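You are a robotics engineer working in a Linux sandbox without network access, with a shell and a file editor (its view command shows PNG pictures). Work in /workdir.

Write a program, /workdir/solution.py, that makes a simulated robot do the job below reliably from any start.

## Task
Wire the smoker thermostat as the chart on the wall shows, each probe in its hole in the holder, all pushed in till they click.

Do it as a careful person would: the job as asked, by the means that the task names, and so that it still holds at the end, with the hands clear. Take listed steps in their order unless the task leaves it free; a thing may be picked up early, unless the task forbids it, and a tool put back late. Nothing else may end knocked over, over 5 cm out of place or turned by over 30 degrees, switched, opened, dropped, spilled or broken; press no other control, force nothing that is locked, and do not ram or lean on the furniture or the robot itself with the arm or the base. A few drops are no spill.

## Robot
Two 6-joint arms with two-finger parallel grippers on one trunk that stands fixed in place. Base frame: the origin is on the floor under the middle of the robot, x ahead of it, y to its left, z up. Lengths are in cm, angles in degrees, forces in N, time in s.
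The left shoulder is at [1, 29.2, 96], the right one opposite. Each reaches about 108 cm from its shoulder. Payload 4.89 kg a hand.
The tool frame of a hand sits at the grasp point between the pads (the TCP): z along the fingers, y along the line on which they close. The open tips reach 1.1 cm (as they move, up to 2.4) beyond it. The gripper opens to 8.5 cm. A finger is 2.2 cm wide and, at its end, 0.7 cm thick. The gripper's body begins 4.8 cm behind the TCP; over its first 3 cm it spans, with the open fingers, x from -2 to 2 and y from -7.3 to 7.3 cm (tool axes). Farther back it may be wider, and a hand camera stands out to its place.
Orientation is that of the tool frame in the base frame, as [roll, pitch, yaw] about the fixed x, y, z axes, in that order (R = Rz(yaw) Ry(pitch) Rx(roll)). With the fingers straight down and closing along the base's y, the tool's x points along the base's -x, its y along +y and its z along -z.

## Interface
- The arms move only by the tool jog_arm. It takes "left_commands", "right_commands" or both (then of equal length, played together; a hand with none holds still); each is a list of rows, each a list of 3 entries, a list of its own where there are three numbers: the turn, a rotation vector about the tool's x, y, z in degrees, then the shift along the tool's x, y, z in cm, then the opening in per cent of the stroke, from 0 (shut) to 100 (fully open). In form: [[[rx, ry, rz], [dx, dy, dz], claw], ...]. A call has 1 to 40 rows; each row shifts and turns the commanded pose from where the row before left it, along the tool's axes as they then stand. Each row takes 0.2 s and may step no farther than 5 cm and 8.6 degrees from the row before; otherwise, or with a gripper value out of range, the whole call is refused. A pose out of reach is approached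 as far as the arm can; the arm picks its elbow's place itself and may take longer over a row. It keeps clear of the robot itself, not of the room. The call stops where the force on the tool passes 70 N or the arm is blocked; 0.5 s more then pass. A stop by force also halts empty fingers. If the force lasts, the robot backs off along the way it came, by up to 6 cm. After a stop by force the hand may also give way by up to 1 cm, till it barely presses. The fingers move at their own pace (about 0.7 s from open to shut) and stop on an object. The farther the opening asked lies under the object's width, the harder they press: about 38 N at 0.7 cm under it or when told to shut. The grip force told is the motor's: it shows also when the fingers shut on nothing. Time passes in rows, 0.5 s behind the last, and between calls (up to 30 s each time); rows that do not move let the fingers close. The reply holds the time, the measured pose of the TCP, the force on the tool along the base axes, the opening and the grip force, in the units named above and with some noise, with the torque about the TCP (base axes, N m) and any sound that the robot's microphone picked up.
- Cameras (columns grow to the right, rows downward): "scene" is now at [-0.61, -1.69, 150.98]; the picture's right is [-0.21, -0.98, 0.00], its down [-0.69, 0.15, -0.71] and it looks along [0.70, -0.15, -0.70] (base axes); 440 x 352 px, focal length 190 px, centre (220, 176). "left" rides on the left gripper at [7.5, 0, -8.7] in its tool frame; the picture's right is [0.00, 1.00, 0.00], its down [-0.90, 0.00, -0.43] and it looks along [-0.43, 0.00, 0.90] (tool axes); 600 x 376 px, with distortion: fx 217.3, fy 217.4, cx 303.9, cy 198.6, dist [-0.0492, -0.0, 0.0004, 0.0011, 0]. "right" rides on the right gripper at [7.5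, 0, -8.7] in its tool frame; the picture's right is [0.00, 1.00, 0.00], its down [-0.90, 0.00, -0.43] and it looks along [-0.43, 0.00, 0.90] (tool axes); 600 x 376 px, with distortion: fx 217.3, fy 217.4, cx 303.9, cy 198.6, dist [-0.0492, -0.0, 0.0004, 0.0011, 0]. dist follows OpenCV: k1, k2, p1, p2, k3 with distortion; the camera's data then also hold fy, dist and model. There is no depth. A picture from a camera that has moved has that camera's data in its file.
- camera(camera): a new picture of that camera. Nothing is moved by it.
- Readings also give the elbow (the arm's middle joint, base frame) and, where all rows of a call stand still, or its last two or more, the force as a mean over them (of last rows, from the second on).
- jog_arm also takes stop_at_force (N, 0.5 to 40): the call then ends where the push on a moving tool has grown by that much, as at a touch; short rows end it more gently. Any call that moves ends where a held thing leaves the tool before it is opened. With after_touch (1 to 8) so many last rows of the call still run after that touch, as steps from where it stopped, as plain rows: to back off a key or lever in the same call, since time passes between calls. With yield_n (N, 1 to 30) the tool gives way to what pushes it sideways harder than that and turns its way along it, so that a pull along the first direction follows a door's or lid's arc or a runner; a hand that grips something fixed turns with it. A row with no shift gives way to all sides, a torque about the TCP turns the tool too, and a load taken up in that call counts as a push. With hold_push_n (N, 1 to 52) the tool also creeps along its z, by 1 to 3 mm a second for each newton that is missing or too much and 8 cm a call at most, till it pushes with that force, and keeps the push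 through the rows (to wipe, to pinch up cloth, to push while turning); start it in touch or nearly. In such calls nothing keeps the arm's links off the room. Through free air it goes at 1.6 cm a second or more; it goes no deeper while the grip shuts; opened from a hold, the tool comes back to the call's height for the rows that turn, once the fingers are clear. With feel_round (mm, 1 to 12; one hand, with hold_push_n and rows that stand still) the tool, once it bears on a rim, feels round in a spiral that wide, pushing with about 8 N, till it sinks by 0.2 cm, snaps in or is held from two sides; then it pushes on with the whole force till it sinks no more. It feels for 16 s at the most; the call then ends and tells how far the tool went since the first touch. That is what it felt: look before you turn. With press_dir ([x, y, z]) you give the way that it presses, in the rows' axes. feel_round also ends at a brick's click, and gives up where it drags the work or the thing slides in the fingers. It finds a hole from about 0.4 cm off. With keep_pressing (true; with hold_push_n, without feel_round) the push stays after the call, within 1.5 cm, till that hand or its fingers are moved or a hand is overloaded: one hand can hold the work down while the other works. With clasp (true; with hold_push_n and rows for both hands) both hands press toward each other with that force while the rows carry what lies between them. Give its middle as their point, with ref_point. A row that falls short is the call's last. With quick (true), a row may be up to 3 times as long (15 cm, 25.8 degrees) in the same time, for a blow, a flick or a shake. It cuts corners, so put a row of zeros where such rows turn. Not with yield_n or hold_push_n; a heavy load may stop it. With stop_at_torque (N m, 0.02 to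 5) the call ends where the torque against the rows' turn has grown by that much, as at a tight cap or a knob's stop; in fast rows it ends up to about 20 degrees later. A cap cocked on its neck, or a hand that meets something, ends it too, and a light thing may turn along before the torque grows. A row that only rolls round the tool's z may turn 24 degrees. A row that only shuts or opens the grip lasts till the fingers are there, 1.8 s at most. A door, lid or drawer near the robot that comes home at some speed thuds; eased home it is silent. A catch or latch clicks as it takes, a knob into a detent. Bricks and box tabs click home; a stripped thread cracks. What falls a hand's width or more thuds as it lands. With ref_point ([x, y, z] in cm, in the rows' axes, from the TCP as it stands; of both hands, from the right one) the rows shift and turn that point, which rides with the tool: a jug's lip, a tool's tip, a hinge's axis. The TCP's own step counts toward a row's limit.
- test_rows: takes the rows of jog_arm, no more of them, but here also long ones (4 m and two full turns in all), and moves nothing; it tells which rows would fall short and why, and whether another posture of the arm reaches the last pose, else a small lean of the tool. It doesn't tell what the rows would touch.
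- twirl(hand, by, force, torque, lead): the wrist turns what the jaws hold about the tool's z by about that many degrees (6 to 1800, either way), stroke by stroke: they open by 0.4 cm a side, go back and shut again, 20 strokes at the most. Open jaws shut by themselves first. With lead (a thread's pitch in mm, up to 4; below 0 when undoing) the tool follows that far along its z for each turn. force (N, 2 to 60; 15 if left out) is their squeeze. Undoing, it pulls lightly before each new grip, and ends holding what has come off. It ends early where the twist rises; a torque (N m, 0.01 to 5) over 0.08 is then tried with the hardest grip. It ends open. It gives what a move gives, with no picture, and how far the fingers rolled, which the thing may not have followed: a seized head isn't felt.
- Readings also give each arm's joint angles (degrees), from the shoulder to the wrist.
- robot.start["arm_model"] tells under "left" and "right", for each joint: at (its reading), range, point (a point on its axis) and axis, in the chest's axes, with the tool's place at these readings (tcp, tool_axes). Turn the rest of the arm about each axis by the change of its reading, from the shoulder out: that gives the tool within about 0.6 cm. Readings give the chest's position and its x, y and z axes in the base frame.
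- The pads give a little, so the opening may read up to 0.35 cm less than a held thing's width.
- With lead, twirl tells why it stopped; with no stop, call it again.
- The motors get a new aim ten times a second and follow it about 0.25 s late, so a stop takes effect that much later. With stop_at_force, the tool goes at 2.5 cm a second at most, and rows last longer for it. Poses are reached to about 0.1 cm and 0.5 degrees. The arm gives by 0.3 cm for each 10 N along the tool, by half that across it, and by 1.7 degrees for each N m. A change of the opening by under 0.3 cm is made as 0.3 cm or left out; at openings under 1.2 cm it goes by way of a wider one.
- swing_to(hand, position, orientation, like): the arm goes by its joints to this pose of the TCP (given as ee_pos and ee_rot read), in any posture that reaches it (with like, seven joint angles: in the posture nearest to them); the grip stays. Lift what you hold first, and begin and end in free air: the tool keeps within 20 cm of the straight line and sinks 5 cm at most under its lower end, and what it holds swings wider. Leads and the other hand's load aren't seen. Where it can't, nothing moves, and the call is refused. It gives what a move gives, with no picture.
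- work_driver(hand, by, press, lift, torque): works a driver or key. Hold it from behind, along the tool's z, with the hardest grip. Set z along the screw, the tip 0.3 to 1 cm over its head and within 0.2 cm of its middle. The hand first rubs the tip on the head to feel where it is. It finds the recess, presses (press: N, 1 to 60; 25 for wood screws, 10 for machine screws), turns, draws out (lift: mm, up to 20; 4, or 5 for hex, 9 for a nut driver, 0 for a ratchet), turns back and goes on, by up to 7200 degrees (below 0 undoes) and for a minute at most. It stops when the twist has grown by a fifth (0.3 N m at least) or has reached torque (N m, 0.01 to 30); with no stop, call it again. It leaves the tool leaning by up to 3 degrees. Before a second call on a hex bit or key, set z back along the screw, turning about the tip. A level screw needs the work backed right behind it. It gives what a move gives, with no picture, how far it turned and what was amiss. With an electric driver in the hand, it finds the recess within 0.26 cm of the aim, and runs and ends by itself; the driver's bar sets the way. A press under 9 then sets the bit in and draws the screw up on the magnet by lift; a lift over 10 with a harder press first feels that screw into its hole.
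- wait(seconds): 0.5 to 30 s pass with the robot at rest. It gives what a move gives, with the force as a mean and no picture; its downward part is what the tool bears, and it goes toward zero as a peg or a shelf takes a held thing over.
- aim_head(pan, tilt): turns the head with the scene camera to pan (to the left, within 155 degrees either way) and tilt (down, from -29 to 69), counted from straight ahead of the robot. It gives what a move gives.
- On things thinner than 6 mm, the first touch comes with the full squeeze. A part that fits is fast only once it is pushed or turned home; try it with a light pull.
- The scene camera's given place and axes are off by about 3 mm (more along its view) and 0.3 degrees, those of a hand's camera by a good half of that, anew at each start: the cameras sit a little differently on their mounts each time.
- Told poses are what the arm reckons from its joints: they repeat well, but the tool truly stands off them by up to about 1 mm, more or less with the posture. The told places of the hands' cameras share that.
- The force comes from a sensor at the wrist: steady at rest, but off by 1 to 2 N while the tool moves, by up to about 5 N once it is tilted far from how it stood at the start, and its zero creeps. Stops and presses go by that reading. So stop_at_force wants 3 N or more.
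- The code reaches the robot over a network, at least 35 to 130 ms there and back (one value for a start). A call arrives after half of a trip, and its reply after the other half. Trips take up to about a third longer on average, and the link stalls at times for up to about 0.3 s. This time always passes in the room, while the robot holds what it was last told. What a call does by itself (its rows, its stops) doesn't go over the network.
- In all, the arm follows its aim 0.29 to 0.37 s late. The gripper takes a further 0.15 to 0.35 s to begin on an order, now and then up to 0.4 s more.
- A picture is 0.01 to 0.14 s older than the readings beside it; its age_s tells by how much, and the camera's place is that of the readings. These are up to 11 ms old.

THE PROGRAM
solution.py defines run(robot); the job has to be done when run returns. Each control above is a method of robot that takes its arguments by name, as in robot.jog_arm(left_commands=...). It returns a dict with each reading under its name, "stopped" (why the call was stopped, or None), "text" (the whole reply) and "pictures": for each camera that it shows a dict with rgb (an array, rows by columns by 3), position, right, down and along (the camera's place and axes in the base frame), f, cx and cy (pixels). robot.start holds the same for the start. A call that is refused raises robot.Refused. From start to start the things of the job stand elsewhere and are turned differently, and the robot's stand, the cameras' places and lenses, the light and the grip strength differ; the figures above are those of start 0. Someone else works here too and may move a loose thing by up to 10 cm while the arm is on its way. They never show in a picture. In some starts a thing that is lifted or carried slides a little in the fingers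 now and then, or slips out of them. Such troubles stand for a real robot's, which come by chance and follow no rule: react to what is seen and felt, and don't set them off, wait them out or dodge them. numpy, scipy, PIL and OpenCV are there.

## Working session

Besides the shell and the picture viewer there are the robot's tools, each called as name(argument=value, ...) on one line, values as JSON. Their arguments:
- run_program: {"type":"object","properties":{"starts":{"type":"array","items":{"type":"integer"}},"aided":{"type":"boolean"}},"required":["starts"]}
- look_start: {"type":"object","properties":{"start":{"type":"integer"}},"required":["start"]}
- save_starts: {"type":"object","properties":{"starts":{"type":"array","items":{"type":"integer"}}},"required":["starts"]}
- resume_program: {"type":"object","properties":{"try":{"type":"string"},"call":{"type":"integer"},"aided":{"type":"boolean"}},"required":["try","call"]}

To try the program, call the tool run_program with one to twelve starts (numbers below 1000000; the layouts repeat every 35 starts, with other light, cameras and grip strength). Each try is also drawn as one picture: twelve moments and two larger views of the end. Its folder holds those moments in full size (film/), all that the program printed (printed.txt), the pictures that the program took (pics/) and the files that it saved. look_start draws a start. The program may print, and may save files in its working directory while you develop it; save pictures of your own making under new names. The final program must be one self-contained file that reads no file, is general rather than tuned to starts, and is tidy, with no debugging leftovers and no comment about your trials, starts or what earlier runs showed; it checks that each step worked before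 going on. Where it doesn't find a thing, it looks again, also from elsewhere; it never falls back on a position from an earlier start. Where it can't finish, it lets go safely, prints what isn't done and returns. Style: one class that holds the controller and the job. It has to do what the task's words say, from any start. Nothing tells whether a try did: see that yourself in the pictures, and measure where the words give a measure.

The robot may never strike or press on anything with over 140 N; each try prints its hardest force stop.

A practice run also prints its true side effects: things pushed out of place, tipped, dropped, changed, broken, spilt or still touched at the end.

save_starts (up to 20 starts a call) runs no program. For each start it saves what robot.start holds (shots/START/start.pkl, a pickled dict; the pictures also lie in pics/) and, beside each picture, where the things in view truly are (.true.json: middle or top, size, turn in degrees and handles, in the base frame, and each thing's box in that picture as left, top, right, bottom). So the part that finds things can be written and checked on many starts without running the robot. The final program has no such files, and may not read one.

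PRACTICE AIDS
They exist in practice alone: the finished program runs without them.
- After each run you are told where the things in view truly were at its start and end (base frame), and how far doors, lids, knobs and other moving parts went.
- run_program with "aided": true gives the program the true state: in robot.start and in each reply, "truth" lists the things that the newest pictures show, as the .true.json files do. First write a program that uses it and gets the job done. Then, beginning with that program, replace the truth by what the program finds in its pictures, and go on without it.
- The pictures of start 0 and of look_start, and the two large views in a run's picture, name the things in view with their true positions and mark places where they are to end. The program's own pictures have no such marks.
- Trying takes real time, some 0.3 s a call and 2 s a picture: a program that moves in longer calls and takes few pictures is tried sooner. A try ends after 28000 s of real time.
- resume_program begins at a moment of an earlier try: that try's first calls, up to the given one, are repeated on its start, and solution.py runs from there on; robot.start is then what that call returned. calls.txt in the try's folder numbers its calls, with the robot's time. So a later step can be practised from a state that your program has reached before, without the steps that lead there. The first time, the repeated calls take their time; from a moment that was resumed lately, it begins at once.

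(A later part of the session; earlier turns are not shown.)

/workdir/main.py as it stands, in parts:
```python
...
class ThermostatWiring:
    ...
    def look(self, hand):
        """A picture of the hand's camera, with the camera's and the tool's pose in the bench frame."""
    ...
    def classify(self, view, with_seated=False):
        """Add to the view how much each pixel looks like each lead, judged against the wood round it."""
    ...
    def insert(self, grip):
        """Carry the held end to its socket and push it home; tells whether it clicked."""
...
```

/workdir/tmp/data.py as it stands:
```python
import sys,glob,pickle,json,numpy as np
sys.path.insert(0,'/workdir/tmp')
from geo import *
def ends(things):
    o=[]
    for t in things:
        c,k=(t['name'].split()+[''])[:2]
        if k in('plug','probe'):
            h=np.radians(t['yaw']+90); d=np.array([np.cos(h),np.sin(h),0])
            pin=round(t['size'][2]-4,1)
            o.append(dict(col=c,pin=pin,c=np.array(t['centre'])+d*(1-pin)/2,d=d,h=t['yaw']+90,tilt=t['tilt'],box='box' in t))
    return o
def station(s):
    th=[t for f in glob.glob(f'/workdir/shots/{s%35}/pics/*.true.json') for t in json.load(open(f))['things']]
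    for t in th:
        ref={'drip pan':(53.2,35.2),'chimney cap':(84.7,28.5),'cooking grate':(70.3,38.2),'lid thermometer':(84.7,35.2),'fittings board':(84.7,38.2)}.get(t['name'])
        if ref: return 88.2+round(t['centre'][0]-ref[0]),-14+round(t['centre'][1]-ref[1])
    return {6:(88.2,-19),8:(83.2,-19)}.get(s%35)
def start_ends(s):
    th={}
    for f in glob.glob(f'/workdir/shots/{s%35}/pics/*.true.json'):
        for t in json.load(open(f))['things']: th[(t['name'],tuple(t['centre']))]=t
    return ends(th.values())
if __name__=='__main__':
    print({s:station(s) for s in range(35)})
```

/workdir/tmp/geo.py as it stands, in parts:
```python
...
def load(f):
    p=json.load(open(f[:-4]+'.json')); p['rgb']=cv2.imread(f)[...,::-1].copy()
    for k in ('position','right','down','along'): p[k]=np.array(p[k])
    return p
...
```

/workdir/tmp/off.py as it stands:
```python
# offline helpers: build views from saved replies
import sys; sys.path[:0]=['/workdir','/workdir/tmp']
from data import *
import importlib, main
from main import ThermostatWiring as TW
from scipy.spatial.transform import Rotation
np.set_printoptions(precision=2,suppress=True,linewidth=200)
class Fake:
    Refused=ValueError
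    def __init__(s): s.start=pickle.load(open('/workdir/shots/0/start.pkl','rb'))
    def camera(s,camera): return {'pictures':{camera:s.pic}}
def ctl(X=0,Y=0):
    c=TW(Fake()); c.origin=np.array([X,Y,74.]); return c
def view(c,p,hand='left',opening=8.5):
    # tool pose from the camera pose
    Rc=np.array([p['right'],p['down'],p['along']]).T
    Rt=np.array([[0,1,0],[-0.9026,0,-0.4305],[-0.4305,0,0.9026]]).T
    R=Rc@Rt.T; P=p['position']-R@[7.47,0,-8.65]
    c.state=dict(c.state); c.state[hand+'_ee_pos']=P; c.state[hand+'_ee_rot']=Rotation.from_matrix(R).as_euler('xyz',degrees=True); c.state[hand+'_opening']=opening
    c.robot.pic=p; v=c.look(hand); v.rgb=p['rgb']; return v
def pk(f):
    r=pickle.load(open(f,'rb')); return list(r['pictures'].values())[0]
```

View /workdir/tmp/a1.png

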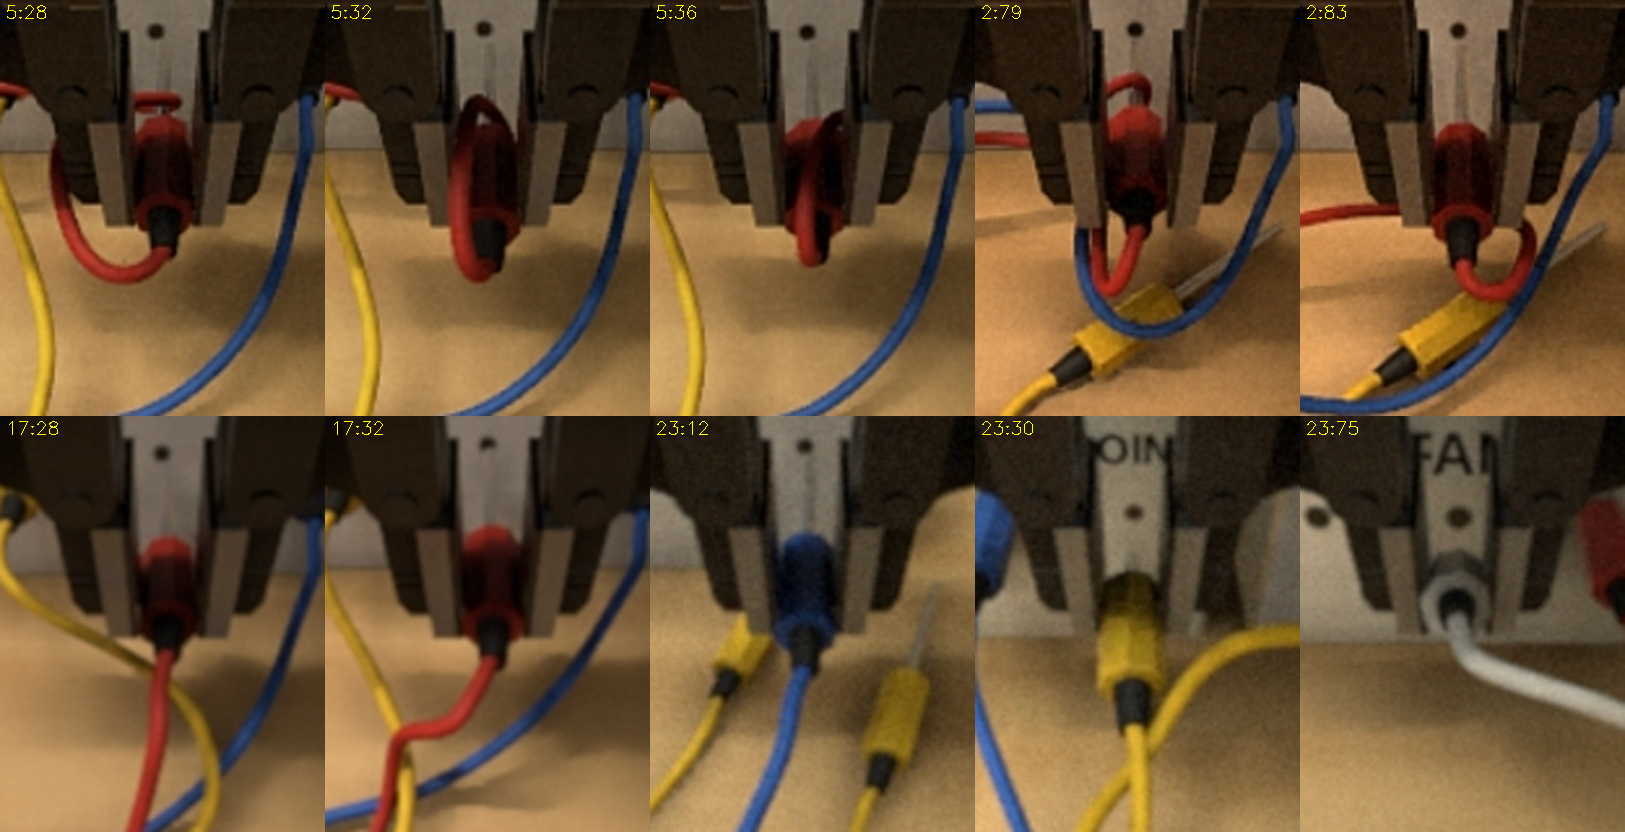

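```bash
cd /workdir && cat >> tmp/off.py <<'EOF'
def loadv(d,i):
    r=pickle.load(open(f'/workdir/runs/{d}/v{i:03d}.pkl','rb')); c=ctl(); c.origin,c.axes,c.seated=r['origin'],r['axes'],r['seated']; c.state={**c.state,**r['state']}; c.robot.pic=r['pic']
    v=c.look(r['hand']); v.rgb=r['pic']['rgb']; v.truth=r['truth']; return c,v
EOF
python3 - <<'EOF'
import sys; sys.path.insert(0,'/workdir/tmp')
from off import *
import cv2
ims=[]
for d,i in (('012_start2',20),('012_start2',24),('009_start11',9)):
    c,v=loadv(d,i); c.classify(v)
    r,g,b=np.moveaxis(v.log,-1,0); m=v.bench>0
    A=r-g; B=b-g; print(d,i,'wood',np.median(A[m]),np.median(B[m]),np.median(v.rgb[m],axis=0),'yellowest',np.percentile(B[m],0.1), v.rgb[m][np.argsort(B[m])[:100]].mean(0))
    A=A-np.median(A[m]);B=B-np.median(B[m])
    f=lambda x:cv2.cvtColor(np.clip(x,0,255).astype(np.uint8),cv2.COLOR_GRAY2BGR)
    ims.append(np.hstack([v.rgb[...,::-1],f(128-B*250),f(v.paint['yellow']*255)])[:280])
cv2.imwrite('/workdir/tmp/a1.png',np.vstack(ims))
EOF
grep -v '^   \.' runs/012_start23/log.txt | awk '/> wire .* yellow/{f=1} f' | grep -e look -e '< plan' -e '< pick' -e '< insert' -e '< appr'| cut -c1-150 | head -50
```

```text
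012_start2 20 wood 0.318604 -0.49837255 [150. 107.  63.] yellowest -0.96319234 [117.61  81.84  21.78]
012_start2 24 wood 0.3292079 -0.5313504 [117.  82.  45.] yellowest -1.3551595 [112.95  77.88  12.58]
009_start11 9 wood 0.20483232 -0.41000557 [114.  91.  59.] yellowest -1.016169 [101.34  80.34  22.44]
  look v013 #62 right [-12.07 -10.97  20.92]
< plan #62 grip[right yellow->HOLDER A at [ -7.74 -24.96   0.68] h-20 skew0 t15 en0.0 cov? flip0 behind0.0 op2.2 direct1 cost3.9]
  look v014 #64 right [ -7.53 -16.91  19.95]
< plan #64 grip[right yellow->HOLDER A at [ -7.91 -24.75   0.68] h-21 skew0 t15 en0.0 cov? flip0 behind0.0 op3.0 direct1 cost0.0]
  look v015 #68 right [ -8.43 -24.6    9.67]
< approach #68 grip[right yellow->HOLDER A at [ -7.82 -24.86   0.68] h-21 skew0 t15 en0.0 covFalse flip0 behind0.0 op3.0 direct1 cost0.0]
< pick #72 True
  look v016 #77 right [ -8.08 -14.08   7.  ]
< insert #80 True
  look v017 #84 right [-12.09 -10.93  20.94]
< plan #84 grip[right yellow->POINT at [ -9.01 -12.18   0.19] h-62 skew-10 t3 en0.0 cov? flip0 behind8.5 op3.0 direct0 cost14.4]
  look v018 #86 right [ -4.99 -11.12  19.9 ]
< plan #86 grip[right yellow->POINT at [ -9.09 -12.06   0.19] h-71 skew-20 t3 en0.0 cov? flip0 behind8.5 op3.0 direct0 cost13.3]
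  look v019 #90 right [ -9.09 -12.01   9.52]
< approach #90 grip[right yellow->POINT at [ -9.09 -12.06   0.19] h-71 skew-20 t3 en0.0 cov? flip0 behind8.5 op3.0 direct0 cost13.3]
< pick #94 True
  look v020 #102 right [-11.99 -10.9   21.01]
< plan #102 grip[right yellow->POINT at [ -9.34 -15.61   0.68] h-120 skew-15 t15 en0.0 cov? flip0 behind0.0 op3.0 direct1 cost6.3]
  look v021 #104 right [ -1.12 -15.89  19.95]
< plan #104 grip[right yellow->POINT at [ -9.55 -15.52   0.68] h69 skew-15 t15 en0.0 cov? flip180 behind0.0 op3.0 direct0 cost13.0]
  look v022 #107 right [ -9.73 -16.05   9.72]
< approach #107 grip[right yellow->POINT at [ -9.56 -15.22   0.68] h69 skew-15 t15 en0.0 covFalse flip180 behind0.0 op3.0 direct0 cost13.0]
< pick #111 True
  look v023 #119 right [-12.07 -10.91  21.04]
< plan #119 grip[right yellow->POINT at [-10.65 -14.97   0.68] h-100 skew0 t15 en3.0 cov? flip0 behind0.0 op3.0 direct1 cost4.3]
  look v024 #121 right [ -2.46 -15.23  19.95]
< plan #121 grip[right yellow->POINT at [-10.71 -14.99   0.68] h-103 skew0 t15 en2.5 cov? flip0 behind0.0 op3.0 direct1 cost4.5]
  look v025 #124 right [-10.6  -14.49   9.72]
< approach #124 grip[right yellow->POINT at [-10.82 -15.12   0.68] h-103 skew0 t15 en2.5 covTrue flip0 behind0.0 op3.0 direct1 cost4.5]
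< pick #131 False
  look v026 #134 right [-11.98 -10.83  21.02]
  look v027 #136 right [ -2.97 -24.83  20.97]
< plan #136 grip[right yellow->POINT at [-10.53 -17.43   0.68] h98 skew0 t15 en0.0 cov? flip0 behind0.0 op3.0 direct1 cost5.5]
  look v028 #138 right [ -2.29 -17.21  19.98]
< plan #138 grip[right yellow->POINT at [-10.68 -17.77   0.68] h-98 skew0 t15 en3.0 cov? flip0 behind0.0 op3.0 direct1 cost4.5]
  look v029 #141 right [-10.57 -17.18   9.72]
< approach #141 grip[right yellow->POINT at [-10.76 -17.95   0.68] h-98 skew0 t15 en3.0 covFalse flip0 behind0.0 op3.0 direct1 cost4.5]
< pick #147 True
  look v030 #152 right [-4.37 -7.54  7.16]
< insert #183 False
  look v031 #192 right [-12.1  -10.83  21.02]
< plan #192 grip[right yellow->POINT at [-8.94 -7.24  0.68] h58 skew0 t15 en3.0 cov? flip0 behind0.0 op3.0 direct1 cost3.5]
  look v032 #194 right [-0.58 -7.04 19.97]
< plan #194 grip[right yellow->POINT at [-9.04 -7.19  0.68] h58 skew0 t15 en3.0 cov? flip0 behind0.0 op3.0 direct1 cost5.6]
  look v033 #197 right [-9.3  -7.64  9.76]
< approach #197 grip[right yellow->POINT at [-9.04 -7.06  0.68] h58 skew0 t15 en3.0 covTrue flip0 behind0.0 op3.0 direct1 cost5.6]
< pick #203 True
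< insert #206 False
  look v034 #214 right [-12.01 -10.81  21.  ]
  look v035 #216 right [ -2.99 -24.79  20.95]
```

View /workdir/tmp/a1.png

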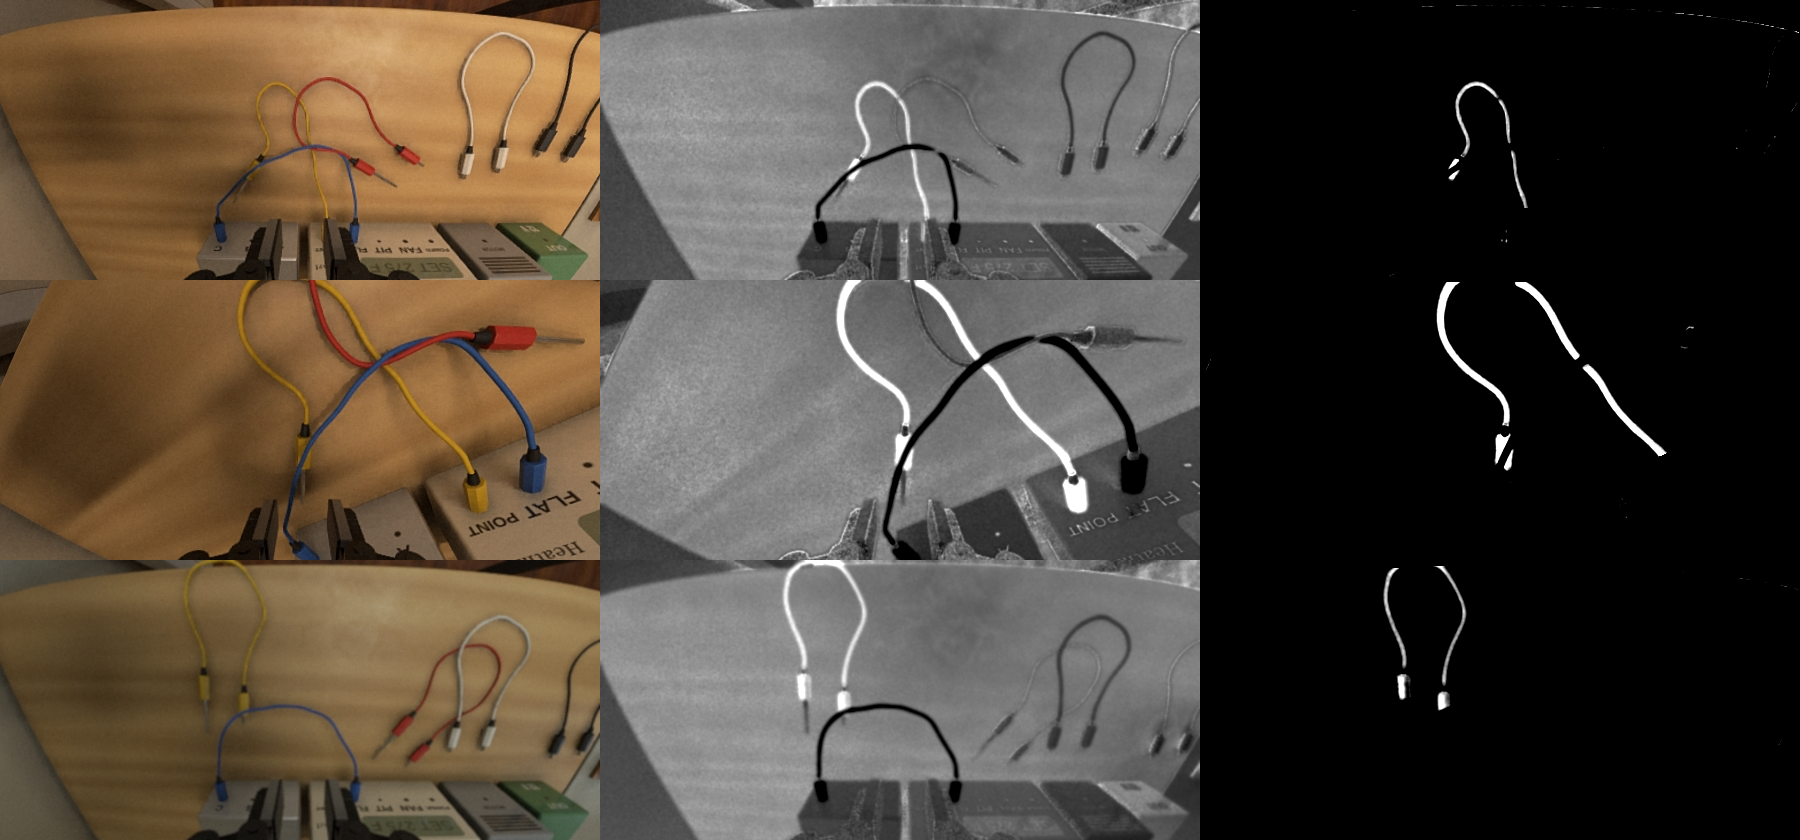

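```bash
cd /workdir; wc -l main.py tmp/dev.py; cat mk.sh; sed -n 1,330p main.py
```

```text
  897 main.py
   96 tmp/dev.py
  993 total
#!/bin/bash
cd /workdir; cat main.py tmp/dev.py > solution.py; python3 -c "import ast;ast.parse(open('solution.py').read())"
"""Wire the smoker thermostat as the chart on the wall shows.

Lengths are in cm, angles in degrees, forces in N. Once the row of devices is found, all
geometry is in the bench frame: its origin lies on the bench top under the PIT socket,
x points into the sockets, y to the left and z up.
"""
from itertools import product
from types import SimpleNamespace

import cv2
import numpy as np
from scipy.optimize import least_squares
from scipy.spatial.transform import Rotation


class ThermostatWiring:
    # The wall chart: each lead's thermostat socket and its other socket, in working order.
    CHART = {"blue": ("FLAT", "HOLDER C"), "yellow": ("POINT", "HOLDER A"), "red": ("PIT", "HOLDER B"),
             "white": ("FAN", "BLOWER"), "black": ("POWER", "BATTERY")}

    # The sockets: place along the row of devices, and length of the pin that each one takes.
    BARREL, JACK, PROBE = 1.0, 1.4, 5.0
    SOCKETS = {"BATTERY": (26.0, BARREL), "BLOWER": (15.8, BARREL), "POWER": (7.6, BARREL), "FAN": (3.8, BARREL),
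               "PIT": (0.0, JACK), "FLAT": (-3.8, JACK), "POINT": (-7.6, JACK),
               "HOLDER A": (-14.1, PROBE), "HOLDER B": (-18.3, PROBE), "HOLDER C": (-22.5, PROBE)}
    SOCKET_HEIGHT = 5.0
    BENCH_HEIGHT = 74.0

    # Fixed things to keep clear of, each as its lowest and highest corner.
    DEVICES = [((0, 21.7, 0), (9.7, 30.2, 8.5)), ((0, 11.3, 0), (12, 20.2, 12)), ((3, 13, 0), (9, 18.5, 16)),
               ((0, -10, 0), (13, 10, 12)), ((0, -24.8, 0), (9.7, -11.8, 8.5))]
    BENCH = ((-27.3, -54, -9), (20.5, 36.1, 9))
    ROOM = [((21.5, -99, -99), (99, 99, 199)), ((-199, -99, -99), (99, -56, 199)),
            ((-199, -99, -99), (-38, -44, 199)), ((-45, 39, 0), (22, 99, 5))]

    # A lead's end, measured from the middle of its handle: boot, handle and pin in a line.
    HANDLE, HANDLE_RADIUS, BOOT, BOOT_RADIUS, CABLE_RADIUS = 1.5, 0.68, 1.0, 0.36, 0.19

    PROBE_SIGN = 0.065      # least contrast of a probe's rod against the wood

    # The gripper.
    STROKE, FINGER_REACH = 8.5, 2.46
    TILT = 15.0             # forward lean of the fingers on a plug that is to be pushed in
    GRIP_BACK = 0.25        # the pads sit this far behind the handle's middle
    CAMERA = np.array([7.5, 0.0, -8.7])
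    HOVER, CARRY, CLEAR, CRUISE = 7.0, 9.0, 15.5, 21.0

    # Forces at which a move ends: in transit, at a touch, trying a pin, and pushing a plug home.
    GUARD, TOUCH, POKE, PUSH = 6.0, 5.0, 9.0, 30.0

    # Where to try the pin (y, z), round the place at which the socket is expected.
    SEARCH = [(0, 0), (0, 0.27), (0, -0.27), (0.24, 0.13), (-0.24, 0.13), (0.24, -0.14), (-0.24, -0.14),
              (0, 0.54), (0, -0.54), (0, 0.8)]

    def __init__(self, robot):
        self.robot = robot
        self.state = robot.start
        self.arms = robot.start["arm_model"]
        self.chest = np.array(robot.start["chest position"]), np.array(robot.start["chest axes"]).T
        self.origin, self.axes = np.array([0.0, 0.0, self.BENCH_HEIGHT]), np.eye(3)
        self.aim = {hand: self.pose(hand) for hand in self.arms}
        self.opening = dict.fromkeys(self.arms, self.STROKE)
        self.socket_shift = {hand: [0.0] for hand in self.arms}
        self.working = None
        self.seated, self.doubtful = set(), set()
        self.clicked = False
        self.random = np.random.default_rng(0)

    # ------------------------------------------------------------------ moving

    @staticmethod
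    def attitude(heading, tilt):
        """Fingers down and leaning by tilt toward the heading, with the hand camera trailing."""
        return Rotation.from_euler("yz", [180 - tilt, heading], degrees=True).as_matrix()

    @staticmethod
    def heading_of(rotation):
        return np.degrees(np.arctan2(-rotation[0, 1], rotation[1, 1]))

    @staticmethod
    def direction(heading, pitch=0.0):
        heading, pitch = np.radians([heading, pitch])
        return np.array([np.cos(heading) * np.cos(pitch), np.sin(heading) * np.cos(pitch), np.sin(pitch)])

    @staticmethod
    def wrap(angle):
        return (angle + 180.0) % 360.0 - 180.0

    def pose(self, hand):
        turn = Rotation.from_euler("xyz", self.state[hand + "_ee_rot"], degrees=True).as_matrix()
        return (np.array(self.state[hand + "_ee_pos"]) - self.origin) @ self.axes, self.axes.T @ turn

    def jog(self, hand, steps, **options):
        """Play (turn, shift) steps with the present opening; tells whether they ran to their end."""
        claw = 100 * self.opening[hand] / self.STROKE
        rows = [[list(map(float, turn)), list(map(float, shift)), claw] for turn, shift in steps]
        for first in range(0, len(rows), 40):
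            self.state = self.robot.jog_arm(**{hand + "_commands": rows[first:first + 40]}, **options)
            heard = str(self.state.get("heard"))
            self.clicked |= "snap" in heard or "click" in heard
            # A snagged cable may have loosened any plug that is in.
            if "pop" in heard or self.state["stopped"] and options.get("stop_at_force") in (None, self.GUARD):
                self.doubtful |= self.seated
            if self.state["stopped"]:
                self.aim[hand] = self.pose(hand)
                return False
        return True

    def move(self, hand, position, rotation=None, guard=None, step=3.0):
        """Go in a straight line, with a guard only till the force grows by that much."""
        start, frame = self.aim[hand]
        rotation = frame if rotation is None else rotation
        shift = position - start
        turn = Rotation.from_matrix(frame.T @ rotation).as_rotvec(degrees=True)
        count = int(max(np.linalg.norm(shift) / step, np.linalg.norm(turn) / (4 if guard else 7))) + 1
        steps = []
        for _ in range(count):
            steps.append((turn / count, frame.T @ shift / count))
            frame = frame @ Rotation.from_rotvec(turn / count, degrees=True).as_matrix()
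        if not self.jog(hand, steps, **({"stop_at_force": guard} if guard else {})):
            return False
        # The pose told scatters round the commanded one, so the aim follows it only in part.
        reached, frame = self.pose(hand)
        miss, twist = reached - position, Rotation.from_matrix(frame @ rotation.T).as_rotvec()
        gain = 0.3 if np.linalg.norm(miss) < 0.25 and np.linalg.norm(twist) < 0.02 else 1.0
        self.aim[hand] = position + gain * miss, Rotation.from_rotvec(gain * twist).as_matrix() @ rotation
        return np.linalg.norm(miss) < 1.0

    def shift(self, hand, by, **options):
        return self.move(hand, self.aim[hand][0] + by, **options)

    def set_opening(self, hand, opening):
        if opening != self.opening[hand]:
            self.opening[hand] = opening
            self.jog(hand, [(np.zeros(3), np.zeros(3))])

    def rise(self, hand):
        """Draw the hand out backward along its fingers till it is over the devices."""
        for _ in range(4):
            position, rotation = self.aim[hand]
            if position[2] > self.CLEAR - 1:
                return
            if not self.shift(hand, rotation[:, 2] / rotation[2, 2] * (self.CLEAR - position[2]), guard=self.GUARD):
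                self.give_way(hand)

    def give_way(self, hand):
        """Follow the pull of a cable that has caught on the hand, as far as there is room."""
        pull = np.array(self.state[hand + "_contact_force"]) @ self.axes * [1, 1, 0]
        position, rotation = self.aim[hand]
        if np.linalg.norm(pull) > 1.5:
            position = position + 2 * pull / np.linalg.norm(pull)
            if self.hand_clearance(position, rotation, self.state[hand + "_opening"]) > 0.3:
                self.move(hand, position, guard=self.GUARD)

    def travel(self, hand, position, rotation):
        """Take the empty hand to a pose, going over the devices and with the other hand out of the way."""
        if self.working not in (None, hand):
            self.park(self.working)
        self.working = hand
        self.rise(hand)
        start, frame = self.aim[hand]
        above = np.array([position[0], position[1], max(position[2], self.CLEAR)])
        headings = self.heading_of(frame), self.heading_of(rotation)
        if np.ptp(headings) > 170:
            self.move(hand, (start + above) / 2, self.attitude(np.mean(headings), 5))
        if not self.move(hand, above, rotation):
            return False
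        return above[2] == position[2] or self.move(hand, position, guard=self.TOUCH)

    def park(self, hand):
        self.rise(hand)
        self.move(hand, np.array([-28.0, 46.0 if hand == "left" else -22.0, 33.0]), self.attitude(0, 0))
        self.working = None

    # ------------------------------------------------------------------ reach and clearance

    def chain(self, hand, angles):
        """The tool's pose, and a point on each joint's axis and that axis, in the chest's frame."""
        arm = self.arms[hand]
        points, axes = np.array(arm["point"]), np.array(arm["axis"])
        turns = Rotation.from_rotvec(axes * (angles - arm["at"])[:, None], degrees=True).as_matrix()
        frame, offset = np.eye(3), np.zeros(3)
        for joint, turn in enumerate(turns):
            point = points[joint].copy()
            points[joint], axes[joint] = frame @ point + offset, frame @ axes[joint]
            offset, frame = offset + frame @ (point - turn @ point), frame @ turn
        return frame @ arm["tcp"] + offset, frame @ np.transpose(arm["tool_axes"]), points, axes

    def posture(self, hand, position, rotation):
        """Joint angles and joint places for a pose, or None if the arm doesn't reach it with ease."""
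        chest, chest_axes = self.chest
        goal = (self.axes @ position + self.origin - chest) @ chest_axes
        goal_frame = chest_axes.T @ self.axes @ rotation
        heading = self.heading_of(goal_frame)
        angles = np.array([10.0, 40.0, 0.0, 80.0, 125.0, 90.0, 10 + (heading if hand == "left" else -heading)])
        for _ in range(25):
            tool, frame, points, axes = self.chain(hand, angles)
            error = np.r_[goal - tool, 30 * Rotation.from_matrix(goal_frame @ frame.T).as_rotvec()]
            if np.linalg.norm(error) < 0.1:
                low, high = np.transpose(self.arms[hand]["range"])
                if angles[3] < 22 or np.any((low < high) & ((angles < low + 4) | (angles > high - 4))):
                    return None
                return angles, (points @ chest_axes.T + chest - self.origin) @ self.axes
            jacobian = np.vstack([np.cross(axes, tool - points).T, 30 * axes.T])
            change = np.degrees(np.linalg.solve(jacobian.T @ jacobian + 0.5 * np.eye(7), jacobian.T @ error))
            angles = angles + change * min(1.0, 20 / np.abs(change).max())
        return None

    def outline(self, z, opening):
        """Half the gripper's size along the tool's x and y at the tool's z."""
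        levels, gap = [-24, -14, -8.5, -7.8, -5.5, -3, -1.4, 0.5, self.FINGER_REACH], opening / 2
        return (np.interp(z, levels, [5, 4, 3.8, 2, 2, 1.9, 1.4, 1.1, 1.1]),
                np.interp(z, levels, [5, 4, 6.3, *[6.3 + gap / 4] * 2, gap + 3.8, gap + 1.9, gap + 1.2, gap + 0.7]))

    def hull(self, opening):
        """Points on the gripper and its camera, in the tool's frame."""
        z = np.r_[np.linspace(self.FINGER_REACH, -9, 13), -11, -14, -19, -24]
        deep, wide = self.outline(z, opening)
        sides = [np.c_[i * deep, j * wide, z] for i, j in product((-1, 0, 1), (-1, -0.5, 0, 0.5, 1))]
        return np.vstack([*sides, list(product((6, 10), (-2.5, 2.5), (-7.5, -13)))])

    @staticmethod
    def distance(points, boxes):
        """Each point's distance from the nearest box, below zero inside one."""
        low, high = np.transpose(np.array(boxes, float), (1, 0, 2))
        out = np.maximum(low - points[:, None], points[:, None] - high)
        return (np.linalg.norm(np.maximum(out, 0), axis=2) + np.minimum(out.max(2), 0)).min(1)

    def seated_plugs(self):
        return [((-4.5, y - 0.7, 4.2), (0, y + 0.7, 5.7)) for y, _ in map(self.SOCKETS.get, self.seated)]

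    def hand_clearance(self, position, rotation, opening):
        points = self.hull(opening) @ rotation.T + position
        return self.distance(points, self.DEVICES + self.ROOM + self.seated_plugs()).min()

    def arm_cost(self, hand, position, rotation):
        """How strained the arm is at a pose; infinite if it is out of reach or too near the room."""
        posture = self.posture(hand, position, rotation)
        if posture is None:
            return np.inf
        angles, points = posture
        links = np.vstack([np.linspace(points[3], points[4], 12), points[5:]])
        radii = np.r_[7.0, np.full(10, 5.0), 6.5, 6.0, 6.0]
        room = (self.distance(links, self.ROOM + self.DEVICES) - radii).min()
        return np.inf if room < 1.0 else max(0.0, 3.0 - room) + max(0.0, 50 - angles[3]) / 8

    # ------------------------------------------------------------------ pictures

    def look(self, hand):
        """A picture of the hand's camera, with the camera's and the tool's pose in the bench frame."""
        picture = self.robot.camera(camera=hand)["pictures"][hand]
        return SimpleNamespace(
            log=np.log(cv2.GaussianBlur(picture["rgb"].astype(np.float32), (0, 0), 0.7) + 6),
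            eye=(picture["position"] - self.origin) @ self.axes,
            frame=np.array([picture["right"], picture["down"], picture["along"]]) @ self.axes,
            lens=np.array([[picture["f"], 0, picture["cx"]], [0, picture.get("fy", picture["f"]), picture["cy"]],
                           [0, 0, 1.0]]),
            dist=np.array(picture.get("dist", np.zeros(5)), float), tool=self.pose(hand),
            opening=self.state[hand + "_opening"])

    @staticmethod
    def project(view, points):
        x, y, z = np.moveaxis((points - view.eye) @ view.frame.T, -1, 0)
        x, y = x / np.maximum(z, 1e-3), y / np.maximum(z, 1e-3)
        k1, k2, p1, p2, k3 = view.dist
        r = np.minimum(x * x + y * y, 5.0)
        scale = 1 + r * (k1 + r * (k2 + r * k3))
        x, y = x * scale + 2 * p1 * x * y + p2 * (r + 2 * x * x), y * scale + p1 * (r + 2 * y * y) + 2 * p2 * x * y
        return x * view.lens[0, 0] + view.lens[0, 2], y * view.lens[1, 1] + view.lens[1, 2]

    @staticmethod
    def rays(view, u, v):
        flat = cv2.undistortPoints(np.c_[u, v].astype(float)[:, None], view.lens, view.dist)[:, 0]
        rays = np.c_[flat, np.ones(len(flat))] @ view.frame
        return rays / np.linalg.norm(rays, axis=1, keepdims=True)

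    def sample(self, view, layer, points):
        """A picture layer's values at a two-dimensional array of points."""
        u, v = self.project(view, points)
        return cv2.remap(layer, u.astype(np.float32), v.astype(np.float32), cv2.INTER_LINEAR)

    def visible(self, view, points):
        """Which points lie in the picture and not behind the gripper."""
        u, v = self.project(view, points)
        seen = (u > 1) & (v > 1) & (u < view.log.shape[1] - 2) & (v < view.log.shape[0] - 2)
        position, rotation = view.tool
        eye, sight = (view.eye - position) @ rotation, (points - view.eye) @ rotation
        for plane in (2.0, 1.1, 0.0, -1.1):
            share = (plane - eye[0]) / np.minimum(sight[..., 0], -1e-6)
            y, z = np.abs(eye[1] + share * sight[..., 1]), eye[2] + share * sight[..., 2]
            deep, wide = self.outline(z, view.opening)
            gap = (y < view.opening / 2 - 0.25) & (z > -3.6)
            seen &= (share > 1) | (z > self.FINGER_REACH + 0.3) | (y > wide + 0.4) | (deep < plane) | gap
        return seen

    @staticmethod
    def raster(x, y, z):
        return np.squeeze(np.stack(np.meshgrid(x, y, z, indexing="ij"), -1))

    def open_bench(self, view, screens):
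        """The pixels that show the bench top or what is on it, rather than the gripper or one of the screens."""
        rows, columns = np.indices(view.log.shape[:2])
        rays = self.rays(view, columns.ravel(), rows.ravel())
        points = view.eye + rays * (view.eye[2] - self.HANDLE_RADIUS) / np.maximum(-rays[:, 2:], 1e-3)
        seen = self.visible(view, points) & (self.distance(points, [self.BENCH]) < 0)
        for low, high in screens:
            planes = (np.array([np.subtract(low, 0.25), np.add(high, 0.25)])[:, None] - view.eye) / (rays + 1e-9)
            seen &= planes.min(0).max(1) > planes.max(0).min(1)
        return seen.reshape(rows.shape).astype(np.float32)

    def classify(self, view, with_seated=False):
        """Add to the view how much each pixel looks like each lead, judged against the wood round it."""
        view.bench = self.open_bench(view, self.DEVICES + ([] if with_seated else self.seated_plugs()))
        red, green, blue = np.moveaxis(view.log, -1, 0)
        features = np.dstack([red - green, blue - green, view.log.max(2)])
        off = features - np.median(features[view.bench > 0], axis=0)
        wood = view.bench * (np.abs(off[..., 0]) < 0.09) * (np.abs(off[..., 1] + 0.03) < 0.15) * (off[..., 2] > -1.5)
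        near = cv2.GaussianBlur(off * wood[..., None], (0, 0), 9) / (cv2.GaussianBlur(wood, (0, 0), 9) + 1e-4)[..., None]
        a, b, light = np.moveaxis(off - near, -1, 0)

        def ramp(value, low, high):
            return np.clip((value - low) / (high - low), 0, 1).astype(np.float32) * view.bench

        plain = ramp(a, -0.45, -0.33) * ramp(a, 0.2, 0.08) * ramp(b, 0.68, 0.54) * ramp(b, -0.25, -0.1)
        view.grey = np.clip(b, -0.1, 0.4).astype(np.float32) * plain
        view.dark = plain * ramp(light, -0.3, -0.75)
        view.paint = {"red": ramp(a, 0.12, 0.5), "blue": ramp(b - a, 0.6, 1.1), "yellow": ramp(b, -0.15, -0.5),
                      "white": plain * ramp(b - a, 0.14, 0.42) * ramp(light, -0.45, -0.2),
                      "black": view.dark * ramp(b - a, 0.03, 0.25)}
        view.clutter = np.max(list(view.paint.values()), axis=0)
```

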